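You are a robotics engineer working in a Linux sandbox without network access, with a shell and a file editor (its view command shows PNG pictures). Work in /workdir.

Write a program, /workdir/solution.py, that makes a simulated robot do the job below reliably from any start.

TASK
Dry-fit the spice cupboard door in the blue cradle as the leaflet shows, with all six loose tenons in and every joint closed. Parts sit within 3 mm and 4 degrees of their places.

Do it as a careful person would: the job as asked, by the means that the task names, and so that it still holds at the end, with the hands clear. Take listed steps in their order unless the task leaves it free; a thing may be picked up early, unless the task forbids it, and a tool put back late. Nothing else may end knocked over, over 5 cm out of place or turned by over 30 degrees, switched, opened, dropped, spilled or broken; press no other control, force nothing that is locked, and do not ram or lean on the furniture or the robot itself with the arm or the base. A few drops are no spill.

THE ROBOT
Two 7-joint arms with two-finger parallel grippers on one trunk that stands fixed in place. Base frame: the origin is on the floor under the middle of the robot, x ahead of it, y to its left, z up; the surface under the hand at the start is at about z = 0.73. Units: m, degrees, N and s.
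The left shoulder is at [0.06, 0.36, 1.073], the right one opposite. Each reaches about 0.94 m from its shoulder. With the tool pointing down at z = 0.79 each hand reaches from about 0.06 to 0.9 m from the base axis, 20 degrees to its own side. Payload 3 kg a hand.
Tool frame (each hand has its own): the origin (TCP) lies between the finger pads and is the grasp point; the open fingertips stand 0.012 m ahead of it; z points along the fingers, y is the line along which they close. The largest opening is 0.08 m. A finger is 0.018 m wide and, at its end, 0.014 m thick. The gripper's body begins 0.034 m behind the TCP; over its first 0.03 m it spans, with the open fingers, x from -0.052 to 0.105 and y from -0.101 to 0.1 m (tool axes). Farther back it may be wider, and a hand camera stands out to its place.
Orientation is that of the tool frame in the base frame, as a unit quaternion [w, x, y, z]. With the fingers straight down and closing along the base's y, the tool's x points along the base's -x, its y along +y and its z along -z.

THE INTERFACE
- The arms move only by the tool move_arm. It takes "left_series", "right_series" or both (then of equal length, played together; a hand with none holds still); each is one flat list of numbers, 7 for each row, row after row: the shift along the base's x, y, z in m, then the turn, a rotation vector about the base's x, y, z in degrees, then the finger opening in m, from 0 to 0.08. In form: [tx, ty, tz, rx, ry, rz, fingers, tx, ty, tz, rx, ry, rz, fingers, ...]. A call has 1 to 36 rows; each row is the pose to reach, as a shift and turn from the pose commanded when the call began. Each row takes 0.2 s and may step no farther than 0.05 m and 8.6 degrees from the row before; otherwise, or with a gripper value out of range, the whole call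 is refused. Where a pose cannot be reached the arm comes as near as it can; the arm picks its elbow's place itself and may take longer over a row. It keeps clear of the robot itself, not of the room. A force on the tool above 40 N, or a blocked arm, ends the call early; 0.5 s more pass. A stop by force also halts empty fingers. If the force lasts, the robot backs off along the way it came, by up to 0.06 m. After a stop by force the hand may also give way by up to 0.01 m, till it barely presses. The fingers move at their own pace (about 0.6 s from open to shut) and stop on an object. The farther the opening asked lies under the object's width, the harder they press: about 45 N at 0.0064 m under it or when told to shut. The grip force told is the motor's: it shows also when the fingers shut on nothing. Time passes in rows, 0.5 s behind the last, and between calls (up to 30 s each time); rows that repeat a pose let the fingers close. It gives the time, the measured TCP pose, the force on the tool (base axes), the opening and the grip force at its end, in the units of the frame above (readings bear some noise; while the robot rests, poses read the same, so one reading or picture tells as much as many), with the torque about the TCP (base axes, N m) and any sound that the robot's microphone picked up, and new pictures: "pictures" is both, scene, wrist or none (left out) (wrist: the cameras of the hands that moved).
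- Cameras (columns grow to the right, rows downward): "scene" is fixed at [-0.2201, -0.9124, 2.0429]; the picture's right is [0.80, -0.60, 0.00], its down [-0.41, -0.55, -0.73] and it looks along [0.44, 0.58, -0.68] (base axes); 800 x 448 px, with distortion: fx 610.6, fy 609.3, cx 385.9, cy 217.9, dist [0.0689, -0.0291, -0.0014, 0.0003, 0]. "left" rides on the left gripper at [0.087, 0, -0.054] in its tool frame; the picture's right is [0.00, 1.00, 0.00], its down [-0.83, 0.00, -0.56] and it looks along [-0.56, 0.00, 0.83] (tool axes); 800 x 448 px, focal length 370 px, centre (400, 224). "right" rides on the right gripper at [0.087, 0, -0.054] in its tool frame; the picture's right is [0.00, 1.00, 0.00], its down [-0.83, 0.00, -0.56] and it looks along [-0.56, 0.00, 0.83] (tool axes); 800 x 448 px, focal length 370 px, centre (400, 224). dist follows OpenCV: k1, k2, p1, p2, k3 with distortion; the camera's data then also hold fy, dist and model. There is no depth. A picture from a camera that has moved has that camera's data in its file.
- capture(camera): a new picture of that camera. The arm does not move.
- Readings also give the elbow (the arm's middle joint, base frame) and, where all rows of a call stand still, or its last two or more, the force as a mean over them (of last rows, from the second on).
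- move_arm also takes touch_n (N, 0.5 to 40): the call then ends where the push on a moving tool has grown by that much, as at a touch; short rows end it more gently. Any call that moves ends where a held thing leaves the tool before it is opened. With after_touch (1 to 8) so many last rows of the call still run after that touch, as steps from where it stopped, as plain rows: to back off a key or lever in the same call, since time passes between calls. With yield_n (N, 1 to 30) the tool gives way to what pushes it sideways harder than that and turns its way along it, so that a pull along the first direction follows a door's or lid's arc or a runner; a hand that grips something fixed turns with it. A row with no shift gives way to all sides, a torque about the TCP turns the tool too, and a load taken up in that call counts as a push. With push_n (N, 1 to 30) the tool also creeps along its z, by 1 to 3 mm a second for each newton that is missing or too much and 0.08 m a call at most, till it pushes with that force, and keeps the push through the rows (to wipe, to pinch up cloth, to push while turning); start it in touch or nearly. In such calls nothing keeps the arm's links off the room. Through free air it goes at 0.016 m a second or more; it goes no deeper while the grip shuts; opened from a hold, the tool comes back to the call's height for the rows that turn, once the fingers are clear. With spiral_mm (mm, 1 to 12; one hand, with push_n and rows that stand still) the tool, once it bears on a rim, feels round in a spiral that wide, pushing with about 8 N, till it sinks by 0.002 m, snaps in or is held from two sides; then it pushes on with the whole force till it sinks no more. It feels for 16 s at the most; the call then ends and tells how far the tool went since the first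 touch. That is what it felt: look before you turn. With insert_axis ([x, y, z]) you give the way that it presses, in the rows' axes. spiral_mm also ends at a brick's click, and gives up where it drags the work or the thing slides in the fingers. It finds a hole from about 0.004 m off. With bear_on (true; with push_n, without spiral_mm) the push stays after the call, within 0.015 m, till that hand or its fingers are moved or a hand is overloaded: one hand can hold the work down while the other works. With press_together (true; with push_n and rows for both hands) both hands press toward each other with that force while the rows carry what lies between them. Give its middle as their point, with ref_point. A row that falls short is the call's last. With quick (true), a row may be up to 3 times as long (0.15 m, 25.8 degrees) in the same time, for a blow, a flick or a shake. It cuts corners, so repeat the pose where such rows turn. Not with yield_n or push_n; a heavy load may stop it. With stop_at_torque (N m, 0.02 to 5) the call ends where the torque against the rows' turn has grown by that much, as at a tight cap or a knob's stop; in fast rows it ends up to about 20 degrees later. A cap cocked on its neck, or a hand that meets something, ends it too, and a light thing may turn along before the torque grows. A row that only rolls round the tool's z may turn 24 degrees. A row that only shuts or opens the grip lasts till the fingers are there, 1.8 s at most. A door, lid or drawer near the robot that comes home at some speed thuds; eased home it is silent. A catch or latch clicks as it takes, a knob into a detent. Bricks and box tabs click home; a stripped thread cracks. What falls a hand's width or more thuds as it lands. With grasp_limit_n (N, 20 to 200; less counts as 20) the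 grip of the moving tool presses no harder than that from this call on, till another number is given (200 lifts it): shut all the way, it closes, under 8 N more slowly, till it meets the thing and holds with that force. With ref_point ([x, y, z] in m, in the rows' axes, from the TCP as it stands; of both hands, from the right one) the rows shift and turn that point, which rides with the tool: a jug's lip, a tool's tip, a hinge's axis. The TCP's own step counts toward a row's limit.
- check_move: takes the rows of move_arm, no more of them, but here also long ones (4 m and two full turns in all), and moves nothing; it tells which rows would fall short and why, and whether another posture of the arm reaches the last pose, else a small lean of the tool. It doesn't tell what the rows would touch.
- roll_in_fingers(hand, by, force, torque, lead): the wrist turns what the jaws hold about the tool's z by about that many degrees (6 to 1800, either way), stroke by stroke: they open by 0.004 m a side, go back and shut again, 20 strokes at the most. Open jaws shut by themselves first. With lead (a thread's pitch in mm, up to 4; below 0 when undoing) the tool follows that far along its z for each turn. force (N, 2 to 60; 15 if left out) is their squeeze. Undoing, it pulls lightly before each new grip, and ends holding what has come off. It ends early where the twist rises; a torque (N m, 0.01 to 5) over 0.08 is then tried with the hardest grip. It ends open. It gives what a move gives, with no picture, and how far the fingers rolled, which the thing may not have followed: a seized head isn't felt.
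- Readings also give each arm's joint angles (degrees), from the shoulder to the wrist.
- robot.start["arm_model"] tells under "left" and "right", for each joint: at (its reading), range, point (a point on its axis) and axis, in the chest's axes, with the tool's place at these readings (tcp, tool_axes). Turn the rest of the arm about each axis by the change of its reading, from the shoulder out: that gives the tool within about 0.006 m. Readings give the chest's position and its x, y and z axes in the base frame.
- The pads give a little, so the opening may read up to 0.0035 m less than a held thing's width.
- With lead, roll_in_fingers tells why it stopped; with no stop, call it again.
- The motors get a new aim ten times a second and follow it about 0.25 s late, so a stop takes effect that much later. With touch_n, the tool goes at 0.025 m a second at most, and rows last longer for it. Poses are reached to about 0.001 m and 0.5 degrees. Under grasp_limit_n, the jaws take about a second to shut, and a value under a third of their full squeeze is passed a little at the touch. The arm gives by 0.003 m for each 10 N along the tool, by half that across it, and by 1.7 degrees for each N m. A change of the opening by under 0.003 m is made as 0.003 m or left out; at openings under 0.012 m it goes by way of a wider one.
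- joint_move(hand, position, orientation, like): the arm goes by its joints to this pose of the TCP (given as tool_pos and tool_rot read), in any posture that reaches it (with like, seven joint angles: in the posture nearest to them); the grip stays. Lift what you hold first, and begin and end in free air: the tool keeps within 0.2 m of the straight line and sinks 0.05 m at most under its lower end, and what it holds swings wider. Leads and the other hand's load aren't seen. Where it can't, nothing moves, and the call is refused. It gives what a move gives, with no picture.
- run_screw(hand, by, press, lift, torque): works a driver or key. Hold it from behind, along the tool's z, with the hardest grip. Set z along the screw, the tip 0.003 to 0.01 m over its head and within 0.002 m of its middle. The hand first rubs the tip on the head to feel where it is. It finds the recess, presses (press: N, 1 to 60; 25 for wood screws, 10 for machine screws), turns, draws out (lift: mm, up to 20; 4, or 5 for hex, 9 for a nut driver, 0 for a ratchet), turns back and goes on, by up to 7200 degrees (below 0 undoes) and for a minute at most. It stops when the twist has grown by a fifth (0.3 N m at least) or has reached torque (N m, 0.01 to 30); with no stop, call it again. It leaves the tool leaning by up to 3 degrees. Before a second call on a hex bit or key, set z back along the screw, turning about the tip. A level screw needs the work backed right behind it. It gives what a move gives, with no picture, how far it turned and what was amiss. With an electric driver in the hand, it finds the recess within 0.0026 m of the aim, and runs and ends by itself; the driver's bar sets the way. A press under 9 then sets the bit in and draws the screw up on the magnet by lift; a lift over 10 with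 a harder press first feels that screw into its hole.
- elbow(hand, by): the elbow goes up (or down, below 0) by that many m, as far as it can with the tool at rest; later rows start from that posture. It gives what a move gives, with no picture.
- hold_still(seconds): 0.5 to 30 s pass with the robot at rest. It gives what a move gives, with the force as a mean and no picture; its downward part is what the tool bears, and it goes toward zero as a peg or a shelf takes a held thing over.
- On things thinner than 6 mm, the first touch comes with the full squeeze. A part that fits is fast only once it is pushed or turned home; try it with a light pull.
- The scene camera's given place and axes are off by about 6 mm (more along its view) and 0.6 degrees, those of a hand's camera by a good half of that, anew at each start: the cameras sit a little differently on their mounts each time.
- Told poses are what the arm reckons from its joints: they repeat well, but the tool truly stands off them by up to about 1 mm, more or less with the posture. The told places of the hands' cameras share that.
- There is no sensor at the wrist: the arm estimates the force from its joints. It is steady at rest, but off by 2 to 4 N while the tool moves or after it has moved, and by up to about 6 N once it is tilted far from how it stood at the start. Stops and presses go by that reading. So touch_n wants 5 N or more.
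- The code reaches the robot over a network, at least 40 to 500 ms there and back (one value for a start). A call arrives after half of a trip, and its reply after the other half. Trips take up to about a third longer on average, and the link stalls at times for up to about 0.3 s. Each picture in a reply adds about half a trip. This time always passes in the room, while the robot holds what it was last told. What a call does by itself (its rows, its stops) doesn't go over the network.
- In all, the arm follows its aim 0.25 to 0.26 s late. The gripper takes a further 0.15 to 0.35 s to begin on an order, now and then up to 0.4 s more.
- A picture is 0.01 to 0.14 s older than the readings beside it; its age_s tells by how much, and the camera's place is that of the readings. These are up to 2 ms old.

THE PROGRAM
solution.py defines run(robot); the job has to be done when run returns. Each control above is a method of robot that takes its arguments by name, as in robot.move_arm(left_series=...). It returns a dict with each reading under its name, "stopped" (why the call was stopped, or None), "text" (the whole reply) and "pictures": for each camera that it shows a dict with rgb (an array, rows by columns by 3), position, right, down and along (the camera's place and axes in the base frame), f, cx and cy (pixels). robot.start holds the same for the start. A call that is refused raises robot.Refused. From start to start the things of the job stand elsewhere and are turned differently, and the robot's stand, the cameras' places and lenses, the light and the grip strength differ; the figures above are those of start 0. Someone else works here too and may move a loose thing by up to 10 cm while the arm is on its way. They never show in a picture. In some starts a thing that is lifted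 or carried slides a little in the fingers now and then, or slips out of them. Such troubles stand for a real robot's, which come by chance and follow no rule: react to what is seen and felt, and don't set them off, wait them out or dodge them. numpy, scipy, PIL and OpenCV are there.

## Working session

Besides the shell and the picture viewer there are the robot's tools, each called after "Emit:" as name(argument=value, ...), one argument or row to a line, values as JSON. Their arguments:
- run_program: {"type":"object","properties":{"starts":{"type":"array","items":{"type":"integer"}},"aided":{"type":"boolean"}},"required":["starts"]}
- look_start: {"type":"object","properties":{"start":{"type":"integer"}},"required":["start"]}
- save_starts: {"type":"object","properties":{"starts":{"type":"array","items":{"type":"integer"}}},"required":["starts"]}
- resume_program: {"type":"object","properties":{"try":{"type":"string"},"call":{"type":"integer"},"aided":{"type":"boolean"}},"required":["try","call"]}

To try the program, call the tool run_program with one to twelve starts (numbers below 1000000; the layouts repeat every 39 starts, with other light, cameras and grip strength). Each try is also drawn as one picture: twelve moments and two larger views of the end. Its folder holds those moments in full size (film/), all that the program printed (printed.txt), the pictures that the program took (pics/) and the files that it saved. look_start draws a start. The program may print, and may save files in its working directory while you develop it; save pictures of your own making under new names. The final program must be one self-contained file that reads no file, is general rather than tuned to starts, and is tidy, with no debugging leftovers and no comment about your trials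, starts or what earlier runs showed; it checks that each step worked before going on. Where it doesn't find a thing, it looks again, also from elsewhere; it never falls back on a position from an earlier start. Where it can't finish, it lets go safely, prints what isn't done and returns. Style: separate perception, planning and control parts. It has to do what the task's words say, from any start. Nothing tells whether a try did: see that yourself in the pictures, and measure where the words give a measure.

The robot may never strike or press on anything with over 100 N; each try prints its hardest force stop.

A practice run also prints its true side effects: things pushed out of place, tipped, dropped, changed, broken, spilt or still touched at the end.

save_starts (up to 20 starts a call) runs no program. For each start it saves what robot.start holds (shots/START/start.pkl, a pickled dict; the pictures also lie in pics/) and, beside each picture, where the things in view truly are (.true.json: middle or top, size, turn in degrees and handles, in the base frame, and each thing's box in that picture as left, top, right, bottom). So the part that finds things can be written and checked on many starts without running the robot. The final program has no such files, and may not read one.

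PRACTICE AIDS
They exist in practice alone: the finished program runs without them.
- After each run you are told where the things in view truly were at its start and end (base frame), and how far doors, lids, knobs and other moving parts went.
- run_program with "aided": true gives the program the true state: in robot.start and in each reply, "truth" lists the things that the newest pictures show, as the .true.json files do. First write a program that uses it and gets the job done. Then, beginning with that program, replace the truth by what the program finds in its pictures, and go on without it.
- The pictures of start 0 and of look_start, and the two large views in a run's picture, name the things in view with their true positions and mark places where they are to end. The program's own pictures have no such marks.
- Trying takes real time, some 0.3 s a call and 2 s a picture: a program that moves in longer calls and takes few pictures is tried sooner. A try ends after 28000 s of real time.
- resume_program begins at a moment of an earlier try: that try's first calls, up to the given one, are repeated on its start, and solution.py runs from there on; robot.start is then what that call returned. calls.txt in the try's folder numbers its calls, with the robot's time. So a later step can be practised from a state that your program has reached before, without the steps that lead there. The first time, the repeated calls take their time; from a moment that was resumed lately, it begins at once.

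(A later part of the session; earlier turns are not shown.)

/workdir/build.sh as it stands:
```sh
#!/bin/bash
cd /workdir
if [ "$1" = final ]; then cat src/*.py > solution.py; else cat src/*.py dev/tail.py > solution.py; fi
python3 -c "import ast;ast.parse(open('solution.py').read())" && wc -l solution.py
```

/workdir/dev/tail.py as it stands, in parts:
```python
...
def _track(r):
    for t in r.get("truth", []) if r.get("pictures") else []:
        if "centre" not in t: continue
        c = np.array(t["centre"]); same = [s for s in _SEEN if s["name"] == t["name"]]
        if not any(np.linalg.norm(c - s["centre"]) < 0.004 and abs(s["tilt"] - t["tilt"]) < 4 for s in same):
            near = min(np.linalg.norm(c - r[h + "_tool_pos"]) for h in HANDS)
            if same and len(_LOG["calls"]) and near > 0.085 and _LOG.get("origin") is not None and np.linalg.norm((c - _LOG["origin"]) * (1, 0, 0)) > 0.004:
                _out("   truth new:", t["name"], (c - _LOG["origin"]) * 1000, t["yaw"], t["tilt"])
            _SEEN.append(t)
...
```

Emit:
run_program(
  starts=[97,39,45],
  aided=true,
)

```text
start 97: the program ran to its end; ended at 53 s after 20 calls; force stops 0; side effects: none; picture: runs/011_start97/film.png
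truly, at the start (base frame, m): grooved stile middle [0.445, 0.01, 0.765], turned -90.0 degrees; grooved stile middle [0.515, 0.01, 0.765], turned -90.0 degrees; end rail middle [0.437, 0.222, 0.801], turned -118.0 degrees; twin groove rail middle [0.556, 0.371, 0.801], turned 130.0 degrees; end rail middle [0.51, 0.204, 0.801], turned -177.0 degrees; painted door panel middle [0.622, -0.28, 0.812], turned -90.0 degrees; painted door panel middle [0.682, -0.28, 0.812], turned -90.0 degrees; loose tenon middle [0.455, -0.235, 0.763], turned -90.0 degrees; loose tenon middle [0.455, -0.282, 0.763], turned -90.0 degrees; loose tenon middle [0.455, -0.329, 0.763], turned -90.0 degrees; loose tenon middle [0.51, -0.235, 0.763], turned -90.0 degrees; loose tenon middle [0.51, -0.282, 0.763], turned -90.0 degrees; loose tenon middle [0.51, -0.329, 0.763], turned -90.0 degrees; cross screwdriver middle [0.83, -0.301, 0.831], turned -90.0 degrees; electric cross screwdriver middle [0.829, -0.217, 0.889], turned -90.0 degrees; way bar (green end pushed in: it drives in; red: o middle [0.824, -0.217, 0.838], slid to 0.005 (shut -0.005, open 0.005)
truly, at the end (base frame, m): grooved stile middle [0.445, 0.01, 0.765], turned -90.0 degrees; grooved stile middle [0.515, 0.01, 0.765], turned -90.0 degrees; end rail middle [0.437, 0.222, 0.801], turned -118.0 degrees; twin groove rail middle [0.556, 0.371, 0.801], turned 130.0 degrees; end rail middle [0.51, 0.204, 0.801], turned -177.0 degrees; painted door panel middle [0.622, -0.28, 0.812], turned -90.0 degrees; painted door panel middle [0.682, -0.28, 0.812], turned -90.0 degrees; loose tenon middle [0.455, -0.235, 0.763], turned -90.0 degrees; loose tenon middle [0.455, -0.282, 0.763], turned -90.0 degrees; loose tenon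 middle [0.455, -0.329, 0.763], turned -90.0 degrees; loose tenon middle [0.51, -0.235, 0.763], turned -90.0 degrees; loose tenon middle [0.51, -0.282, 0.763], turned -90.0 degrees; loose tenon middle [0.51, -0.329, 0.763], turned -90.0 degrees; electric cross screwdriver middle [0.829, -0.217, 0.889], turned -90.0 degrees; way bar (green end pushed in: it drives in; red: o middle [0.824, -0.217, 0.838], slid to 0.005 (shut -0.005, open 0.005); cross screwdriver middle [0.83, -0.301, 0.831], turned -90.0 degrees
truly, parts that move: way bar (green end pushed in: it drives in; red: o slides from -5 (shut) to 5 (open) mm: 5 at the start, 5 to 5 on the way, 5 at the end
Traceback (most recent call last):
  File "solution.py", line 1524, in run
    _run(_Robot(robot))
    ~~~~^^^^^^^^^^^^^^^
  File "solution.py", line 1417, in run
    job.build()
    ~~~~~~~~~^^
  File "solution.py", line 1404, in build
    self.survey()
    ~~~~~~~~~~~^^
  File "solution.py", line 1258, in survey
    own = self.tour(hand)
  File "solution.py", line 1250, in tour
    views.append(arm.look())
                 ~~~~~~~~^^
  File "solution.py", line 1471, in <lambda>
    old = getattr(cls, name); setattr(cls, name, lambda *a, **k: f(old, *a, **k))
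                                                                 ~^^^^^^^^^^^^^^
  File "solution.py", line 1475, in _
    v = old(arm); v.call = len(_LOG["calls"])
  File "solution.py", line 1187, in look
    self.play([self.aim], pictures="wrist")
    ~~~~~~~~~^^^^^^^^^^^^^^^^^^^^^^^^^^^^^^
  File "solution.py", line 1127, in play
    self.reading = self.robot.move_arm(**{self.hand + "_series": series}, **options)
                   ~~~~~~~~~~~~~~~~~~~^^^^^^^^^^^^^^^^^^^^^^^^^^^^^^^^^^^^^^^^^^^^^^
  File "solution.py", line 1455, in call
    _track(r)
    ~~~~~~^^^
  File "solution.py", line 1442, in _track
    if not any(np.linalg.norm(c - s["centre"]) < 0.004 and abs(s["tilt"] - t["tilt"]) < 4 for s in same):
           ~~~^^^^^^^^^^^^^^^^^^^^^^^^^^^^^^^^^^^^^^^^^^^^^^^^^^^^^^^^^^^^^^^^^^^^^^^^^^^^^^^^^^^^^^^^^^
  File "solution.py", line 1442, in <genexpr>
    if not any(np.linalg.norm(c - s["centre"]) < 0.004 and abs(s["tilt"] - t["tilt"]) < 4 for s in same):
                                                               ~^^^^^^^^
KeyError: 'tilt'

start 39: the program ran to its end; ended at 58 s after 24 calls; force stops 0; side effects: none; picture: runs/011_start39/film.png
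truly, at the start (base frame, m): grooved stile middle [0.495, 0.06, 0.765], turned -90.0 degrees; grooved stile middle [0.565, 0.06, 0.765], turned -90.0 degrees; end rail middle [0.439, 0.0, 0.801], turned -150.0 degrees; twin groove rail middle [0.513, 0.421, 0.801], turned -59.0 degrees; end rail middle [0.793, 0.17, 0.801], turned 50.0 degrees; painted door panel middle [0.672, -0.23, 0.812], turned -90.0 degrees; painted door panel middle [0.732, -0.23, 0.812], turned -90.0 degrees; loose tenon middle [0.505, -0.185, 0.763], turned -90.0 degrees; loose tenon middle [0.505, -0.232, 0.763], turned -90.0 degrees; loose tenon middle [0.505, -0.279, 0.763], turned -90.0 degrees; loose tenon middle [0.56, -0.185, 0.763], turned -90.0 degrees; loose tenon middle [0.56, -0.232, 0.763], turned -90.0 degrees; loose tenon middle [0.56, -0.279, 0.763], turned -90.0 degrees; electric cross screwdriver middle [0.879, -0.167, 0.889], turned -90.0 degrees; cross screwdriver middle [0.88, -0.251, 0.831], turned -90.0 degrees; door cradle middle [0.685, 0.06, 0.757], turned -90.0 degrees
truly, at the end (base frame, m): grooved stile middle [0.495, 0.06, 0.765], turned -90.0 degrees; grooved stile middle [0.565, 0.06, 0.765], turned -90.0 degrees; end rail middle [0.439, 0.0, 0.801], turned -150.0 degrees; twin groove rail middle [0.513, 0.421, 0.801], turned -59.0 degrees; end rail middle [0.793, 0.17, 0.801], turned 50.0 degrees; painted door panel middle [0.672, -0.23, 0.812], turned -90.0 degrees; painted door panel middle [0.732, -0.23, 0.812], turned -90.0 degrees; loose tenon middle [0.505, -0.185, 0.763], turned -90.0 degrees; loose tenon middle [0.505, -0.232, 0.763], turned -90.0 degrees; loose tenon middle [0.505, -0.279, 0.763], turned -90.0 degrees; loose tenon middle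 [0.56, -0.185, 0.763], turned -90.0 degrees; loose tenon middle [0.56, -0.232, 0.763], turned -90.0 degrees; loose tenon middle [0.56, -0.279, 0.763], turned -90.0 degrees; electric cross screwdriver middle [0.879, -0.167, 0.889], turned -90.0 degrees; cross screwdriver middle [0.88, -0.251, 0.831], turned -90.0 degrees; way bar (green end pushed in: it drives in; red: o middle [0.874, -0.167, 0.838], slid to 0.005 (shut -0.005, open 0.005)
truly, parts that move: way bar (green end pushed in: it drives in; red: o slides from -5 (shut) to 5 (open) mm: 5 at the start, 5 to 5 on the way, 5 at the end
Traceback (most recent call last):
  File "solution.py", line 1524, in run
    _run(_Robot(robot))
    ~~~~^^^^^^^^^^^^^^^
  File "solution.py", line 1417, in run
    job.build()
    ~~~~~~~~~^^
  File "solution.py", line 1404, in build
    self.survey()
    ~~~~~~~~~~~^^
  File "solution.py", line 1258, in survey
    own = self.tour(hand)
  File "solution.py", line 1250, in tour
    views.append(arm.look())
                 ~~~~~~~~^^
  File "solution.py", line 1471, in <lambda>
    old = getattr(cls, name); setattr(cls, name, lambda *a, **k: f(old, *a, **k))
                                                                 ~^^^^^^^^^^^^^^
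  File "solution.py", line 1475, in _
    v = old(arm); v.call = len(_LOG["calls"])
  File "solution.py", line 1187, in look
    self.play([self.aim], pictures="wrist")
    ~~~~~~~~~^^^^^^^^^^^^^^^^^^^^^^^^^^^^^^
  File "solution.py", line 1127, in play
    self.reading = self.robot.move_arm(**{self.hand + "_series": series}, **options)
                   ~~~~~~~~~~~~~~~~~~~^^^^^^^^^^^^^^^^^^^^^^^^^^^^^^^^^^^^^^^^^^^^^^
  File "solution.py", line 1455, in call
    _track(r)
    ~~~~~~^^^
  File "solution.py", line 1442, in _track
    if not any(np.linalg.norm(c - s["centre"]) < 0.004 and abs(s["tilt"] - t["tilt"]) < 4 for s in same):
           ~~~^^^^^^^^^^^^^^^^^^^^^^^^^^^^^^^^^^^^^^^^^^^^^^^^^^^^^^^^^^^^^^^^^^^^^^^^^^^^^^^^^^^^^^^^^^
  File "solution.py", line 1442, in <genexpr>
    if not any(np.linalg.norm(c - s["centre"]) < 0.004 and abs(s["tilt"] - t["tilt"]) < 4 for s in same):
                                                               ~^^^^^^^^
KeyError: 'tilt'

start 45: the program ran to its end; ended at 59 s after 24 calls; force stops 0; side effects: none; picture: runs/011_start45/film.png
truly, at the start (base frame, m): grooved stile middle [0.437, -0.112, 0.761], turned 92.0 degrees; grooved stile middle [0.565, 0.06, 0.765], turned -90.0 degrees; end rail middle [0.463, 0.101, 0.801], turned -14.0 degrees; twin groove rail middle [0.5, 0.243, 0.801], turned -144.0 degrees; end rail middle [0.44, 0.252, 0.801], turned -77.0 degrees; painted door panel middle [0.672, -0.23, 0.812], turned -90.0 degrees; painted door panel middle [0.732, -0.23, 0.812], turned -90.0 degrees; loose tenon middle [0.505, -0.185, 0.763], turned -90.0 degrees; loose tenon middle [0.505, -0.232, 0.763], turned -90.0 degrees; loose tenon middle [0.505, -0.279, 0.763], turned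 -90.0 degrees; loose tenon middle [0.56, -0.185, 0.763], turned -90.0 degrees; loose tenon middle [0.56, -0.232, 0.763], turned -90.0 degrees; loose tenon middle [0.56, -0.279, 0.763], turned -90.0 degrees; door kit board middle [0.625, 0.06, 0.75], turned -90.0 degrees; door cradle middle [0.685, 0.06, 0.757], turned -90.0 degrees; cross screwdriver middle [0.88, -0.251, 0.831], turned -90.0 degrees
truly, at the end (base frame, m): grooved stile middle [0.437, -0.112, 0.761], turned 92.0 degrees; grooved stile middle [0.565, 0.06, 0.765], turned -90.0 degrees; end rail middle [0.463, 0.101, 0.801], turned -14.0 degrees; twin groove rail middle [0.5, 0.243, 0.801], turned -144.0 degrees; end rail middle [0.44, 0.252, 0.801], turned -77.0 degrees; painted door panel middle [0.672, -0.23, 0.812], turned -90.0 degrees; painted door panel middle [0.732, -0.23, 0.812], turned -90.0 degrees; loose tenon middle [0.505, -0.185, 0.763], turned -90.0 degrees; loose tenon middle [0.505, -0.232, 0.763], turned -90.0 degrees; loose tenon middle [0.505, -0.279, 0.763], turned -90.0 degrees; loose tenon middle [0.56, -0.185, 0.763], turned -90.0 degrees; loose tenon middle [0.56, -0.232, 0.763], turned -90.0 degrees; loose tenon middle [0.56, -0.279, 0.763], turned -90.0 degrees; electric cross screwdriver middle [0.879, -0.167, 0.889], turned -90.0 degrees; cross screwdriver middle [0.88, -0.251, 0.831], turned -90.0 degrees; way bar (green end pushed in: it drives in; red: o middle [0.874, -0.167, 0.838], slid to 0.005 (shut -0.005, open 0.005)
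truly, parts that move: way bar (green end pushed in: it drives in; red: o slides from -5 (shut) to 5 (open) mm: 5 at the start, 5 to 5 on the way, 5 at the end
Traceback (most recent call last):
  File "solution.py", line 1524, in run
    _run(_Robot(robot))
    ~~~~^^^^^^^^^^^^^^^
  File "solution.py", line 1417, in run
    job.build()
    ~~~~~~~~~^^
  File "solution.py", line 1404, in build
    self.survey()
    ~~~~~~~~~~~^^
  File "solution.py", line 1258, in survey
    own = self.tour(hand)
  File "solution.py", line 1250, in tour
    views.append(arm.look())
                 ~~~~~~~~^^
  File "solution.py", line 1471, in <lambda>
    old = getattr(cls, name); setattr(cls, name, lambda *a, **k: f(old, *a, **k))
                                                                 ~^^^^^^^^^^^^^^
  File "solution.py", line 1475, in _
    v = old(arm); v.call = len(_LOG["calls"])
  File "solution.py", line 1187, in look
    self.play([self.aim], pictures="wrist")
    ~~~~~~~~~^^^^^^^^^^^^^^^^^^^^^^^^^^^^^^
  File "solution.py", line 1127, in play
    self.reading = self.robot.move_arm(**{self.hand + "_series": series}, **options)
                   ~~~~~~~~~~~~~~~~~~~^^^^^^^^^^^^^^^^^^^^^^^^^^^^^^^^^^^^^^^^^^^^^^
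  File "solution.py", line 1455, in call
    _track(r)
    ~~~~~~^^^
  File "solution.py", line 1442, in _track
    if not any(np.linalg.norm(c - s["centre"]) < 0.004 and abs(s["tilt"] - t["tilt"]) < 4 for s in same):
           ~~~^^^^^^^^^^^^^^^^^^^^^^^^^^^^^^^^^^^^^^^^^^^^^^^^^^^^^^^^^^^^^^^^^^^^^^^^^^^^^^^^^^^^^^^^^^
  File "solution.py", line 1442, in <genexpr>
    if not any(np.linalg.norm(c - s["centre"]) < 0.004 and abs(s["tilt"] - t["tilt"]) < 4 for s in same):
                                                               ~^^^^^^^^
KeyError: 'tilt'
```

```bash
cd /workdir; sed -i 's/if "centre" not in t: continue/if "centre" not in t or "tilt" not in t: continue/' dev/tail.py; ./build.sh; grep -h calibrated runs/011*/log.txt
```

```text
1528 solution.py
 15 calibrated left 6 views 5539/0.89 mount [-2.1  2.6 -2.4 -0.2  0.3 -0.5] kit [685.2  60.2 737. ] [-0.1  0.1  0. ] arm mean [ 0.8  0.  -0.1] sd [0.6 0.5 0.5]
 15 calibrated left 6 views 5700/0.88 mount [ 0.7 -1.1  1.1 -0.  -0.1 -0.1] kit [685.3  59.6 737.5] [-0.1  0.1 -0. ] arm mean [ 0.7  0.  -0.1] sd [0.6 0.4 0.5]
 15 calibrated left 6 views 5643/0.85 mount [-2.7  2.6 -6.7  0.3 -0.  -0.2] kit [634.8   9.6 736.6] [-0.   0.1 -0. ] arm mean [ 0.8  0.  -0. ] sd [0.4 0.4 0.5]
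```

Emit:
run_program(
  starts=[97,39],
  aided=true,
)

```text
start 97: the program ran to its end; ended at 857 s after 416 calls; force stops 0; side effects: none; picture: runs/012_start97/film.png
truly, at the start (base frame, m): grooved stile middle [0.445, 0.01, 0.765], turned -90.0 degrees; grooved stile middle [0.515, 0.01, 0.765], turned -90.0 degrees; end rail middle [0.437, 0.222, 0.801], turned -118.0 degrees; twin groove rail middle [0.556, 0.371, 0.801], turned 130.0 degrees; end rail middle [0.51, 0.204, 0.801], turned -177.0 degrees; painted door panel middle [0.622, -0.28, 0.812], turned -90.0 degrees; painted door panel middle [0.682, -0.28, 0.812], turned -90.0 degrees; loose tenon middle [0.455, -0.235, 0.763], turned -90.0 degrees; loose tenon middle [0.455, -0.282, 0.763], turned -90.0 degrees; loose tenon middle [0.455, -0.329, 0.763], turned -90.0 degrees; loose tenon middle [0.51, -0.235, 0.763], turned -90.0 degrees; loose tenon middle [0.51, -0.282, 0.763], turned -90.0 degrees; loose tenon middle [0.51, -0.329, 0.763], turned -90.0 degrees; cross screwdriver middle [0.83, -0.301, 0.831], turned -90.0 degrees; electric cross screwdriver middle [0.829, -0.217, 0.889], turned -90.0 degrees; way bar (green end pushed in: it drives in; red: o middle [0.824, -0.217, 0.838], slid to 0.005 (shut -0.005, open 0.005)
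truly, at the end (base frame, m): grooved stile middle [0.636, 0.01, 0.773], turned -90.0 degrees; grooved stile middle [0.515, 0.01, 0.765], turned -90.0 degrees; end rail middle [0.636, 0.15, 0.858], turned -90.0 degrees; twin groove rail middle [0.636, 0.01, 0.858], turned 90.0 degrees; end rail middle [0.636, -0.132, 0.858], turned 90.0 degrees; painted door panel middle [0.636, 0.082, 0.857], turned -90.0 degrees; painted door panel middle [0.636, -0.059, 0.857], turned -90.0 degrees; loose tenon middle [0.636, 0.01, 0.921], turned -90.0 degrees; loose tenon middle [0.576, -0.23, 0.75], turned 176.0 degrees; loose tenon middle [0.636, 0.151, 0.92], turned -90.0 degrees
truly, parts that move: way bar (green end pushed in: it drives in; red: o slides from -5 (shut) to 5 (open) mm: 5 at the start, 5 to 5 on the way, 5 at the end
the left arm was stopped: stopped in row 11 (left hand): the held thing left the tool; the commanded pose is now the measured one
Stopped: there is no way to get the upper right tenon into place.
Not done: upper right tenon, top stile

start 39: the program ran to its end; ended at 432 s after 245 calls; force stops 0; side effects: door panel is still touched; picture: runs/012_start39/film.png
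truly, at the start (base frame, m): grooved stile middle [0.495, 0.06, 0.765], turned -90.0 degrees; grooved stile middle [0.565, 0.06, 0.765], turned -90.0 degrees; end rail middle [0.439, 0.0, 0.801], turned -150.0 degrees; twin groove rail middle [0.513, 0.421, 0.801], turned -59.0 degrees; end rail middle [0.793, 0.17, 0.801], turned 50.0 degrees; painted door panel middle [0.672, -0.23, 0.812], turned -90.0 degrees; painted door panel middle [0.732, -0.23, 0.812], turned -90.0 degrees; loose tenon middle [0.505, -0.185, 0.763], turned -90.0 degrees; loose tenon middle [0.505, -0.232, 0.763], turned -90.0 degrees; loose tenon middle [0.505, -0.279, 0.763], turned -90.0 degrees; loose tenon middle [0.56, -0.185, 0.763], turned -90.0 degrees; loose tenon middle [0.56, -0.232, 0.763], turned -90.0 degrees; loose tenon middle [0.56, -0.279, 0.763], turned -90.0 degrees; electric cross screwdriver middle [0.879, -0.167, 0.889], turned -90.0 degrees; cross screwdriver middle [0.88, -0.251, 0.831], turned -90.0 degrees; door cradle middle [0.685, 0.06, 0.757], turned -90.0 degrees
truly, at the end (base frame, m): grooved stile middle [0.685, 0.06, 0.773], turned -90.0 degrees; grooved stile middle [0.565, 0.06, 0.765], turned -90.0 degrees; end rail middle [0.805, -0.069, 0.749], turned 88.0 degrees; twin groove rail middle [0.685, 0.06, 0.858], turned -90.0 degrees; end rail middle [0.685, 0.201, 0.858], turned -90.0 degrees; painted door panel middle [0.685, 0.132, 0.857], turned -90.0 degrees; painted door panel middle [0.33, -0.51, 1.053], turned -135.0 degrees; loose tenon middle [0.505, -0.279, 0.763], turned -90.0 degrees; loose tenon middle [0.685, -0.081, 0.797], turned -90.0 degrees; loose tenon middle [0.56, -0.232, 0.763], turned -90.0 degrees; loose tenon middle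 [0.56, -0.279, 0.763], turned -90.0 degrees
truly, parts that move: way bar (green end pushed in: it drives in; red: o slides from -5 (shut) to 5 (open) mm: 5 at the start, 5 to 5 on the way, 5 at the end
the left arm was stopped: stopped in row 3 (left hand): the held thing left the tool; the commanded pose is now the measured one
the right hand doesn't get to its place
Stopped: the right hand doesn't get to its place.
Not done: right panel, upper left tenon, upper middle tenon, upper right tenon, top stile
```

```bash
cd /workdir; grep -E "===|PRESSED|MISHAP|!!|truth new|search|calibrated|grip 0 gap [1-9]|end real" runs/012_start97/log.txt | cut -c1-210; echo; grep -E "===|PRESSED|MISHAP|!!|truth new|search|calibrated|grip 0 gap [1-9]|end real" runs/012_start39/log.txt | cut -c1-210
```

```text
 15 calibrated left 6 views 5609/0.86 mount [-2.8  2.6 -6.7  0.3 -0.  -0.2] kit [634.9   9.8 736.5] [-0.   0.1 -0. ] arm mean [ 0.8  0.  -0.1] sd [0.5 0.4 0.6]
 28 calibrated right 6 views 5725/0.88 mount [ 2.5  2.9  8.  -0.4 -0.3 -0.1] kit [635.2  10.  737.2] [ 0.   0.1 -0. ] arm mean [ 0.6  0.1 -0.1] sd [0.6 0.2 0.4]
 28 search 5s [('twin rail', [-79.0, 361.0, 63.0], 130, 0), ('end rail', [-199.0, 213.0, 62.0], -118, 0), ('end rail', [-125.0, 194.0, 62.0], -177, 0)] missing [] leaflet [165. 184.  -9.] 4.0
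 29 === bottom stile at [-190.2   -0.1] -> bottom stile [0. 0.] by left grasp [180.   0.   0.] [0.  0.  8.5] open 42 cost 0.0  clock 85.6 real 71
 35    grip 0 gap 20.1 force 43.4
 49 PRESSED bottom stile proud 2.0
 51 === tenon at [-180. -245.] -> lower left tenon [  0. 141.] by left grasp [180.   0.   0.] [ 0.   0.  15.7] open 30 cost 0.0  clock 124.1 real 123
 55    grip 0 gap 7.3 force 42.9
 77 PRESSED lower left tenon proud 2.0
 79 === tenon at [-124.9 -245. ] -> lower middle tenon [0. 0.] by left grasp [180.   0.   0.] [ 0.   0.  15.7] open 30 cost 0.0  clock 168.6 real 189
 83    grip 0 gap 7.3 force 42.9
 99 PRESSED lower middle tenon proud 2.0
101 === tenon at [-125.1 -292.1] -> lower right tenon [   0. -141.] by left grasp [180. -10.   0.] [ 0.   0.  17.1] open 30 cost 0.9  clock 205.8 real 242
105    grip 0 gap 7.3 force 42.9
107    !! stopped in row 11 (left hand): the held thing left the tool; the commanded pose is now the measured one None ['heard: thud', 'stopped in row 11 (left hand): the held thing left the tool; the commanded
107 MISHAP the left arm was stopped: stopped in row 11 (left hand): the held thing left the tool; the commanded pose is now the measured one
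110    truth new: loose tenon [ -59. -240.   11.] 177.0 90
120 search 0s [] missing ['tenon'] leaflet [165. 184.  -9.] 4.0
133 search 0s [] missing ['tenon'] leaflet [165. 184.  -9.] 4.0
134 === tenon at [-180.2 -292. ] -> lower right tenon [   0. -141.] by left grasp [180. -20.   0.] [ 0.   0.  18.1] open 30 cost 1.8  clock 294.0 real 315
139    grip 0 gap 7.3 force 42.3
155 PRESSED lower right tenon proud 1.2
170 search 0s [] missing ['tenon'] leaflet [165. 184.  -9.] 4.0
183 search 0s [] missing ['tenon'] leaflet [165. 184.  -9.] 4.0
183 === end rail at [-125.9  194.2] -> right rail [   0. -141.] by right grasp [0. 0. 0.] [ 0.   0.  48.5] open 42 cost 0.0  clock 404.1 real 422
189    grip 0 gap 20.1 force 43.3
206 PRESSED right rail proud 2.7
209 === twin rail at [-79.  361.3] -> middle rail [0. 0.] by left grasp [180.   0.   0.] [ 0.   0.  48.5] open 42 cost 0.0  clock 450.3 real 483
215    grip 0 gap 20.1 force 43.6
251 PRESSED middle rail proud 3.0
253 === end rail at [-198.5  211.6] -> left rail [  0. 141.] by left grasp [0. 0. 0.] [ 0.   0.  48.5] open 42 cost 0.0  clock 518.6 real 590
259    grip 0 gap 20.1 force 43.3
275 PRESSED left rail proud 2.9
289 search 0s [] missing ['tenon'] leaflet [165. 184.  -9.] 4.0
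302 search 0s [] missing ['tenon'] leaflet [165. 184.  -9.] 4.0
302 === panel at [ -13.1 -290.8] -> left panel [ 0.  70.5] by right grasp [0. 0. 0.] [ 0.  0. 55.] open 28 cost 0.0  clock 625.5 real 693
306    grip 0 gap 5.9 force 43.1
321 PRESSED left panel proud 3.2
323 === panel at [  47.3 -289.7] -> right panel [  0.  -70.5] by right grasp [0. 0. 0.] [ 0.  0. 55.] open 28 cost 0.0  clock 663.8 real 758
327    grip 0 gap 5.9 force 42.9
342 PRESSED right panel proud 2.2
356 search 0s [] missing ['tenon'] leaflet [165. 184.  -9.] 4.0
369 search 0s [] missing ['tenon'] leaflet [165. 184.  -9.] 4.0
370 === tenon at [-124.8 -339.2] -> upper left tenon [  0. 141.] by right grasp [  0. -10.   0.] [ 0.   0.  17.1] open 30 cost 0.4  clock 774.1 real 878
374    grip 0 gap 7.3 force 43.2
391 PRESSED upper left tenon proud 1.8
393 === tenon at [-180.3 -339. ] -> upper middle tenon [0. 0.] by right grasp [  0. -20.   0.] [ 0.   0.  18.1] open 30 cost 1.8  clock 813.8 real 933
397    grip 0 gap 7.3 force 42.9
413 PRESSED upper middle tenon proud 2.1
416 end real 991

 15 calibrated left 6 views 5531/0.89 mount [-2.1  2.6 -2.4 -0.2  0.3 -0.5] kit [685.2  60.1 737. ] [-0.1  0.1  0. ] arm mean [ 0.7  0.  -0.1] sd [0.6 0.5 0.5]
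 26 calibrated right 5 views 4870/0.91 mount [ 1.   3.3  3.2  0.1  0.1 -0.2] kit [685.3  60.6 737.6] [0.1 0.1 0. ] arm mean [ 0.6 -0.  -0.1] sd [0.8 0.2 0.3]
 26 search 5s [('twin rail', [-172.0, 361.0, 63.0], 121, 0), ('end rail', [-246.0, -60.0, 62.0], -150, 0), ('end rail', [109.0, 110.0, 62.0], 50, 0)] missing [] leaflet [179. 128.  -9.] 2.5
 27 === bottom stile at [-190.   -0.] -> bottom stile [0. 0.] by left grasp [180.   0.   0.] [0.  0.  8.5] open 42 cost 0.0  clock 72.3 real 60
 33    grip 0 gap 19.9 force 27.0
 35    !! stopped in row 3 (left hand): the held thing left the tool; the commanded pose is now the measured one None ['stopped in row 3 (left hand): the held thing left the tool; the commanded pose is now the 
 35 MISHAP the left arm was stopped: stopped in row 3 (left hand): the held thing left the tool; the commanded pose is now the measured one
 47 search 9s [('bottom stile', [-190.0, 1.0, 27.0], 90, 0)] missing [] leaflet [179. 128.  -9.] 2.5
 47 === bottom stile at [-189.7    1.2] -> bottom stile [0. 0.] by left grasp [180.   0.   0.] [0.  0.  8.5] open 42 cost 0.0  clock 116.1 real 108
 53    grip 0 gap 19.9 force 27.0
 67 PRESSED bottom stile proud 2.2
 69 === tenon at [-180. -245.] -> lower left tenon [  0. 141.] by left grasp [180. -10.   0.] [ 0.   0.  17.1] open 30 cost 0.4  clock 158.8 real 158
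 73    grip 0 gap 7.4 force 27.4
 90 PRESSED lower left tenon proud 1.3
 92 === tenon at [-180.1 -292. ] -> lower middle tenon [0. 0.] by left grasp [180.   0.   0.] [ 0.   0.  15.7] open 30 cost 0.0  clock 193.9 real 207
 96    grip 0 gap 7.4 force 27.0
112 PRESSED lower middle tenon proud 2.1
114 === tenon at [-124.8 -245. ] -> lower right tenon [   0. -141.] by left grasp [180. -10.   0.] [ 0.   0.  17.1] open 30 cost 0.4  clock 228.1 real 258
118    grip 0 gap 7.4 force 26.8
134 PRESSED lower right tenon proud 5.6
136 === end rail at [108.7 109.9] -> left rail [  0. 141.] by left grasp [0. 0. 0.] [ 0.   0.  48.5] open 42 cost 0.3  clock 259.3 real 299
143    grip 0 gap 19.9 force 26.8
160 PRESSED left rail proud 2.7
162 === twin rail at [-172.   361.5] -> middle rail [0. 0.] by left grasp [180.   0.   0.] [ 0.   0.  48.5] open 42 cost 0.0  clock 298.9 real 354
168    grip 0 gap 19.9 force 26.6
184 PRESSED middle rail proud 3.0
187 === end rail at [-247.4  -60.1] -> right rail [   0. -141.] by right grasp [0. 0. 0.] [ 0.   0.  48.5] open 42 cost 0.6  clock 337.7 real 409
194    grip 0 gap 19.9 force 27.1
211 PRESSED right rail proud 2.8
213 === panel at [ -13.1 -290.5] -> left panel [ 0.  70.5] by right grasp [  0. -20.   0.] [ 0.   0.  57.4] open 28 cost 3.0  clock 377.6 real 468
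217    grip 0 gap 5.9 force 26.8
232 PRESSED left panel proud 2.4
234 === panel at [  47.3 -289.7] -> right panel [  0.  -70.5] by right grasp [0. 0. 0.] [ 0.  0. 55.] open 28 cost 0.0  clock 410.5 real 520
238    grip 0 gap 5.9 force 26.8
243 MISHAP the right hand doesn't get to its place
245 end real 553
```

View /workdir/runs/012_start39/film.png

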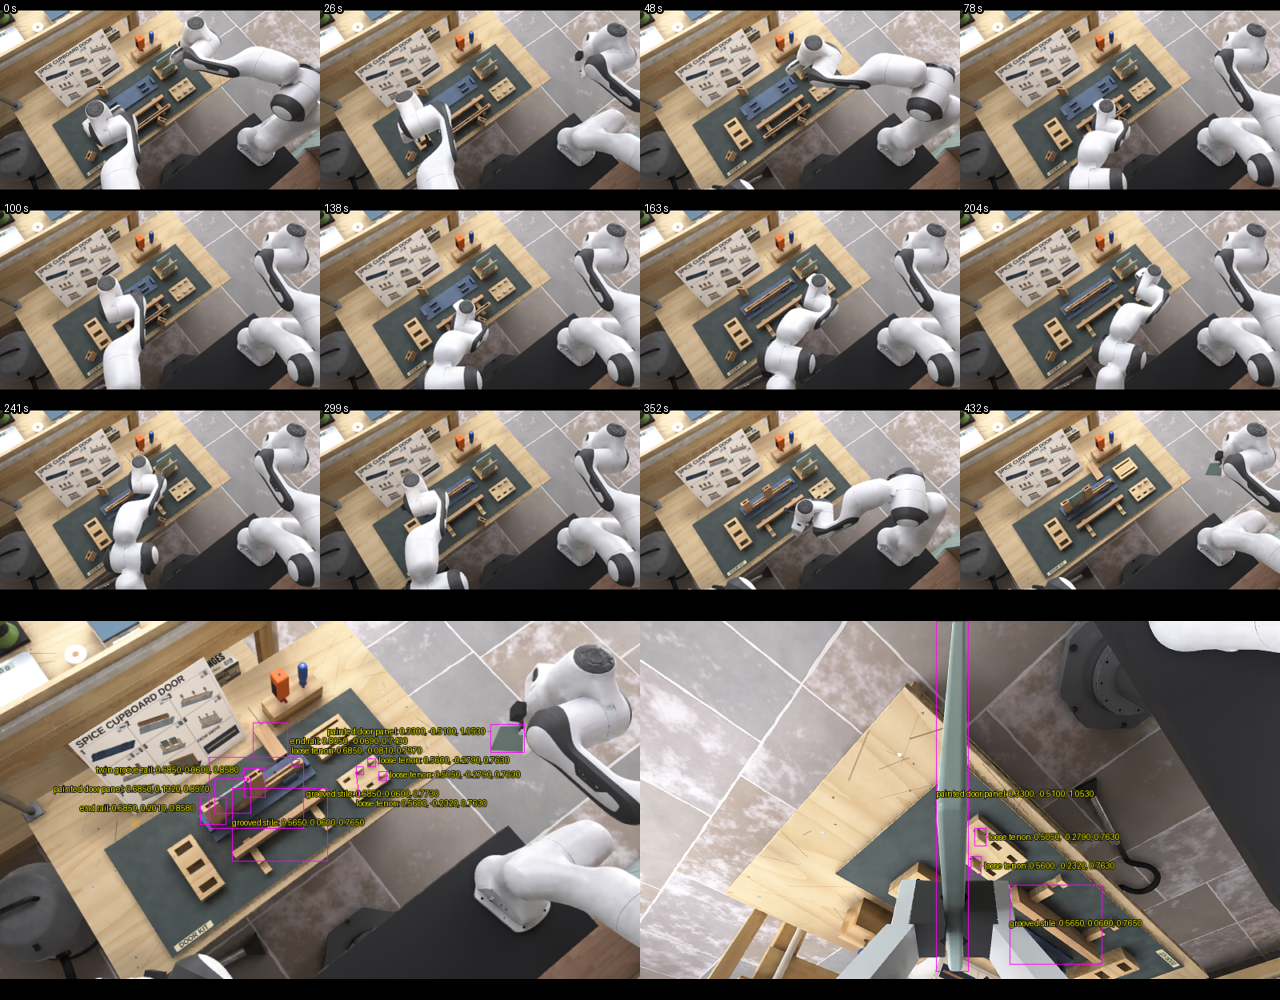

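```bash
cd /workdir; awk '$1>=234 || /^   +[a-zA-Z]/ && f {f=1; print}' runs/012_start39/log.txt | cut -c1-180 | head -30; echo ....; awk '/^114 ===/{f=1} /^136 ===/{f=0} f' runs/012_start39/log.txt | cut -c1-180;  echo ....; awk '/^ 27 ===/{f=1} /^ 47 ===/{f=0} f' runs/012_start39/log.txt | cut -c1-180
```

```text
        bottom stile 439/0.98 at[-190.8   -0.    27. ] moved[ 0.   0.8  0.4  0.  -0.   0.2] err[-0.8 -0.   1. ] yaw+0 tilt0
        bottom stile 445/0.93 at[-190.9    1.1   26.9] moved[ 1.1  0.  -0.   0.   0.   0.1] err[-0.9  1.1  0.9] yaw+0 tilt0
        bottom stile 439/0.99 at[-190.4    1.3   26.9] moved[ 0.1  0.7  0.3  0.  -0.   0.1] err[-0.4  0.3  0.9] yaw+0 tilt0
        bottom stile 447/0.94 at[-190.5    2.7   26.9] moved[1.4 0.1 0.  0.  0.  0. ] err[-0.5  1.7  0.9] yaw+0 tilt0
        HELD bottom stile 447/0.98 at[ 0.4  1.4 83.3] moved[ 0.1  0.   0.   0.5  0.1 -0. ] err[0.4 1.4 1.3] yaw-0 tilt0
        HELD bottom stile 445/0.98 at[-0.5 -0.6 63.6] moved[0.1 0.1 0.1 0.3 0.  0. ] err[-0.5  0.4  0.6] yaw-0 tilt0
        bottom stile 440/1.00 at[ 0.4 -0.5 34.7] moved[-0.5 -0.4  0.2  0.   0.   0. ] err[0.4 0.5 0.7] yaw+0 tilt0
        tenon 22/1.00 at[-180.2 -245.6   24. ] moved[-0.6  0.2  0.   0.4 -0.1 -2.2] err[-0.2 -0.6  0. ] yaw-2 tilt0
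        HELD tenon 55/0.93 at[  0.5 142.2 101.4] moved[ 1.   0.1  0.1  0.   0.4 -0.6] err[-0.5  0.2  0.4] yaw-1 tilt1
        bottom stile 184/0.82 at[ 0.4 -0.8 34.8] moved[-0.2 -0.1  0.   0.3 -0.  -0. ] err[0.4 0.2 0.8] yaw+0 tilt0
        HELD tenon 36/1.00 at[  0.4 141.   82.5] moved[ 0.3  0.1  0.2  0.2  0.5 -0.4] err[-0.6  1.   0.5] yaw-1 tilt0
        bottom stile 159/0.93 at[ 0.6 -0.6 34.8] moved[ 0.2 -0.1  0.1 -0.1 -0.   0. ] err[0.6 0.4 0.8] yaw+0 tilt0
        tenon 17/1.00 at[  0.6 139.6  56.6] moved[-0.9 -0.1  0.6  0.7 -0.8  0. ] err[ 0.6 -0.4  0.6] yaw+0 tilt2
        bottom stile 274/0.99 at[ 0.1 -0.6 34.8] moved[-0.1  0.4 -0.   0.1 -0.  -0.1] err[0.1 0.4 0.8] yaw-0 tilt0
        tenon 23/0.96 at[-180.2 -292.    24. ] moved[ 0.1  0.1 -0.   0.3  0.  -0.3] err[-0.2  0.  -0. ] yaw-0 tilt0
        HELD tenon 27/0.96 at[  0.5   0.6 102.6] moved[-0.5 -0.   0.3  0.   0.  -0.3] err[-0.5  0.6  0.6] yaw-0 tilt1
        bottom stile 306/0.99 at[ 0.1 -0.2 34.9] moved[0.4 0.  0.1 0.  0.  0.1] err[0.1 0.8 0.9] yaw+0 tilt0
        HELD tenon 37/1.00 at[ 0.  -0.3 82.2] moved[ 0.3  0.1  0.4  0.2 -0.2 -0.3] err[0.  0.7 1.2] yaw-0 tilt1
        bottom stile 316/0.98 at[ 0.  -0.4 35.1] moved[-0.2  0.1  0.1 -0.   0.  -0.1] err[0.  0.6 1.1] yaw-0 tilt0
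        tenon 16/1.00 at[ 0.4 -1.3 56.5] moved[-0.8 -0.2  0.5  1.2 -0.9  0. ] err[-0.6 -0.3  0.5] yaw+0 tilt2
        bottom stile 395/0.99 at[ 0.  -0.2 35.2] moved[ 0.2 -0.   0.1 -0.   0.   0.1] err[0.  0.8 1.2] yaw+0 tilt0
        tenon 20/0.90 at[-125.1 -245.4   24. ] moved[-0.3  0.2  0.   0.7 -0.1 -1.4] err[-0.1 -0.4  0. ] yaw-1 tilt0
        HELD tenon 54/0.94 at[   0.5 -140.1  102.6] moved[ 0.3  0.   0.3  0.   0.6 -0.7] err[-0.5 -0.1  0.6] yaw-1 tilt0
        bottom stile 216/1.00 at[-0.  -0.5 35.2] moved[-0.2  0.   0.   0.   0.  -0. ] err[-0.   0.5  1.2] yaw+0 tilt0
        HELD tenon 64/0.91 at[   0.4 -140.9   82.3] moved[ 0.3  0.   0.1 -0.   0.6 -0.2] err[-0.6  0.1  0.3] yaw-0 tilt1
        bottom stile 283/0.98 at[ 0.1 -0.4 35.3] moved[ 0.1 -0.2  0.1  0.   0.  -0. ] err[0.1 0.6 1.3] yaw+0 tilt0
        tenon 20/0.80 at[   0.3 -141.9   56.4] moved[-0.5  0.1  0.4  2.6 -0.7  1.4] err[-0.7  0.1 -2.6] yaw+1 tilt4
        bottom stile 190/0.99 at[-0.2 -0.3 35.3] moved[ 0.1  0.4  0.  -0.1  0.   0.1] err[-0.2  0.7  1.3] yaw+0 tilt0
        end rail 189/0.98 at[108.6 110.   63.2] moved[-0.   0.2  0.5 -0.2  0.  -0.5] err[ 0.6 -0.   1.2] yaw-0 tilt0
        end rail 213/0.96 at[108.4 110.4  63.1] moved[ 0.2  0.5 -0.1 -0.2  0.1  0.1] err[0.4 0.4 1.1] yaw+0 tilt0
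....
114 === tenon at [-124.8 -245. ] -> lower right tenon [   0. -141.] by left grasp [180. -10.   0.] [ 0.   0.  17.1] open 30 cost 0.4  clock 228.1 real 258
116 look l tcp[-124.2 -244.1   86.5] arm[ 0.5  0.5 -0.4] kit 768/0.85
        tenon 20/0.90 at[-125.1 -245.4   24. ] moved[-0.3  0.2  0.   0.7 -0.1 -1.4] err[-0.1 -0.4  0. ] yaw-1 tilt0
118    grip 0 gap 7.4 force 26.8
121 look l tcp[   0.5 -140.1  119.2] arm[ 1.1  0.1 -0.3] kit 1023/0.85
        HELD tenon 54/0.94 at[   0.5 -140.1  102.6] moved[ 0.3  0.   0.3  0.   0.6 -0.7] err[-0.5 -0.1  0.6] yaw-1 tilt0
        bottom stile 216/1.00 at[-0.  -0.5 35.2] moved[-0.2  0.   0.   0.   0.  -0. ] err[-0.   0.5  1.2] yaw+0 tilt0
123 look l tcp[   0.5 -141.4   98.8] arm[ 0.9  0.1 -0.4] kit 1050/0.84
        HELD tenon 64/0.91 at[   0.4 -140.9   82.3] moved[ 0.3  0.   0.1 -0.   0.6 -0.2] err[-0.6  0.1  0.3] yaw-0 tilt1
        bottom stile 283/0.98 at[ 0.1 -0.4 35.3] moved[ 0.1 -0.2  0.1  0.   0.  -0. ] err[0.1 0.6 1.3] yaw+0 tilt0
124    push 14.5 -> 14.9 off [-0.3 -0.3] F[-1.2, 0.1, -0.9] at [   0.5 -142. ]
125    push 2.0 -> 7.9 off [ 0.3 -0.3] F[-2.5, 2.0, 8.0] at [   0.5 -142. ]
126    push 6.9 -> 7.1 off [ 0.3 -0.7] F[-1.5, 1.7, -0.3] at [   0.5 -142. ]
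127    grip 20 gap 20.3 force 0.1
129    grip 0 gap 0.0 force 18.9
130    push -3.0 -> 6.3 off [ 1.9 -0.5] F[-3.5, 2.0, 12.2] at [   0.6 -149. ]
131    push -13.0 -> 5.9 off [ 2.4 -0.7] F[-7.9, 6.3, 28.3] at [   0.6 -149. ]
132    push -14.7 -> 5.6 off [ 2.5 -0.8] F[-8.7, 6.8, 30.0] at [   0.6 -149. ]
133    push 5.1 -> 4.8 off [ 0.4 -0.4] F[0.0, 1.3, -0.6] at [   0.6 -149. ]
134 PRESSED lower right tenon proud 5.6
136 look l tcp[   0.2 -141.9  127.3] arm[ 1.  -0.  -0.4] kit 1045/0.86
        tenon 20/0.80 at[   0.3 -141.9   56.4] moved[-0.5  0.1  0.4  2.6 -0.7  1.4] err[-0.7  0.1 -2.6] yaw+1 tilt4
        bottom stile 190/0.99 at[-0.2 -0.3 35.3] moved[ 0.1  0.4  0.  -0.1  0.   0.1] err[-0.2  0.7  1.3] yaw+0 tilt0
....
 27 === bottom stile at [-190.   -0.] -> bottom stile [0. 0.] by left grasp [180.   0.   0.] [0.  0.  8.5] open 42 cost 0.0  clock 72.3 real 60
 29 look l tcp[-190.4   -0.1   79.8] arm[ 0.2 -0.6 -0.1] kit 351/0.88
        bottom stile 439/0.98 at[-190.8   -0.    27. ] moved[ 0.   0.8  0.4  0.  -0.   0.2] err[-0.8 -0.   1. ] yaw+0 tilt0
 31 look l tcp[-191.2    1.1   35.8] arm[ 1.2 -0.7  0. ] kit 111/0.99
        bottom stile 445/0.93 at[-190.9    1.1   26.9] moved[ 1.1  0.  -0.   0.   0.   0.1] err[-0.9  1.1  0.9] yaw+0 tilt0
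 33    grip 0 gap 19.9 force 27.0
 35    !! stopped in row 3 (left hand): the held thing left the tool; the commanded pose is now the measured one None ['stopped in row 3 (left hand): the held thing left the tool; 
 35 MISHAP the left arm was stopped: stopped in row 3 (left hand): the held thing left the tool; the commanded pose is now the measured one
 47 search 9s [('bottom stile', [-190.0, 1.0, 27.0], 90, 0)] missing [] leaflet [179. 128.  -9.] 2.5
```

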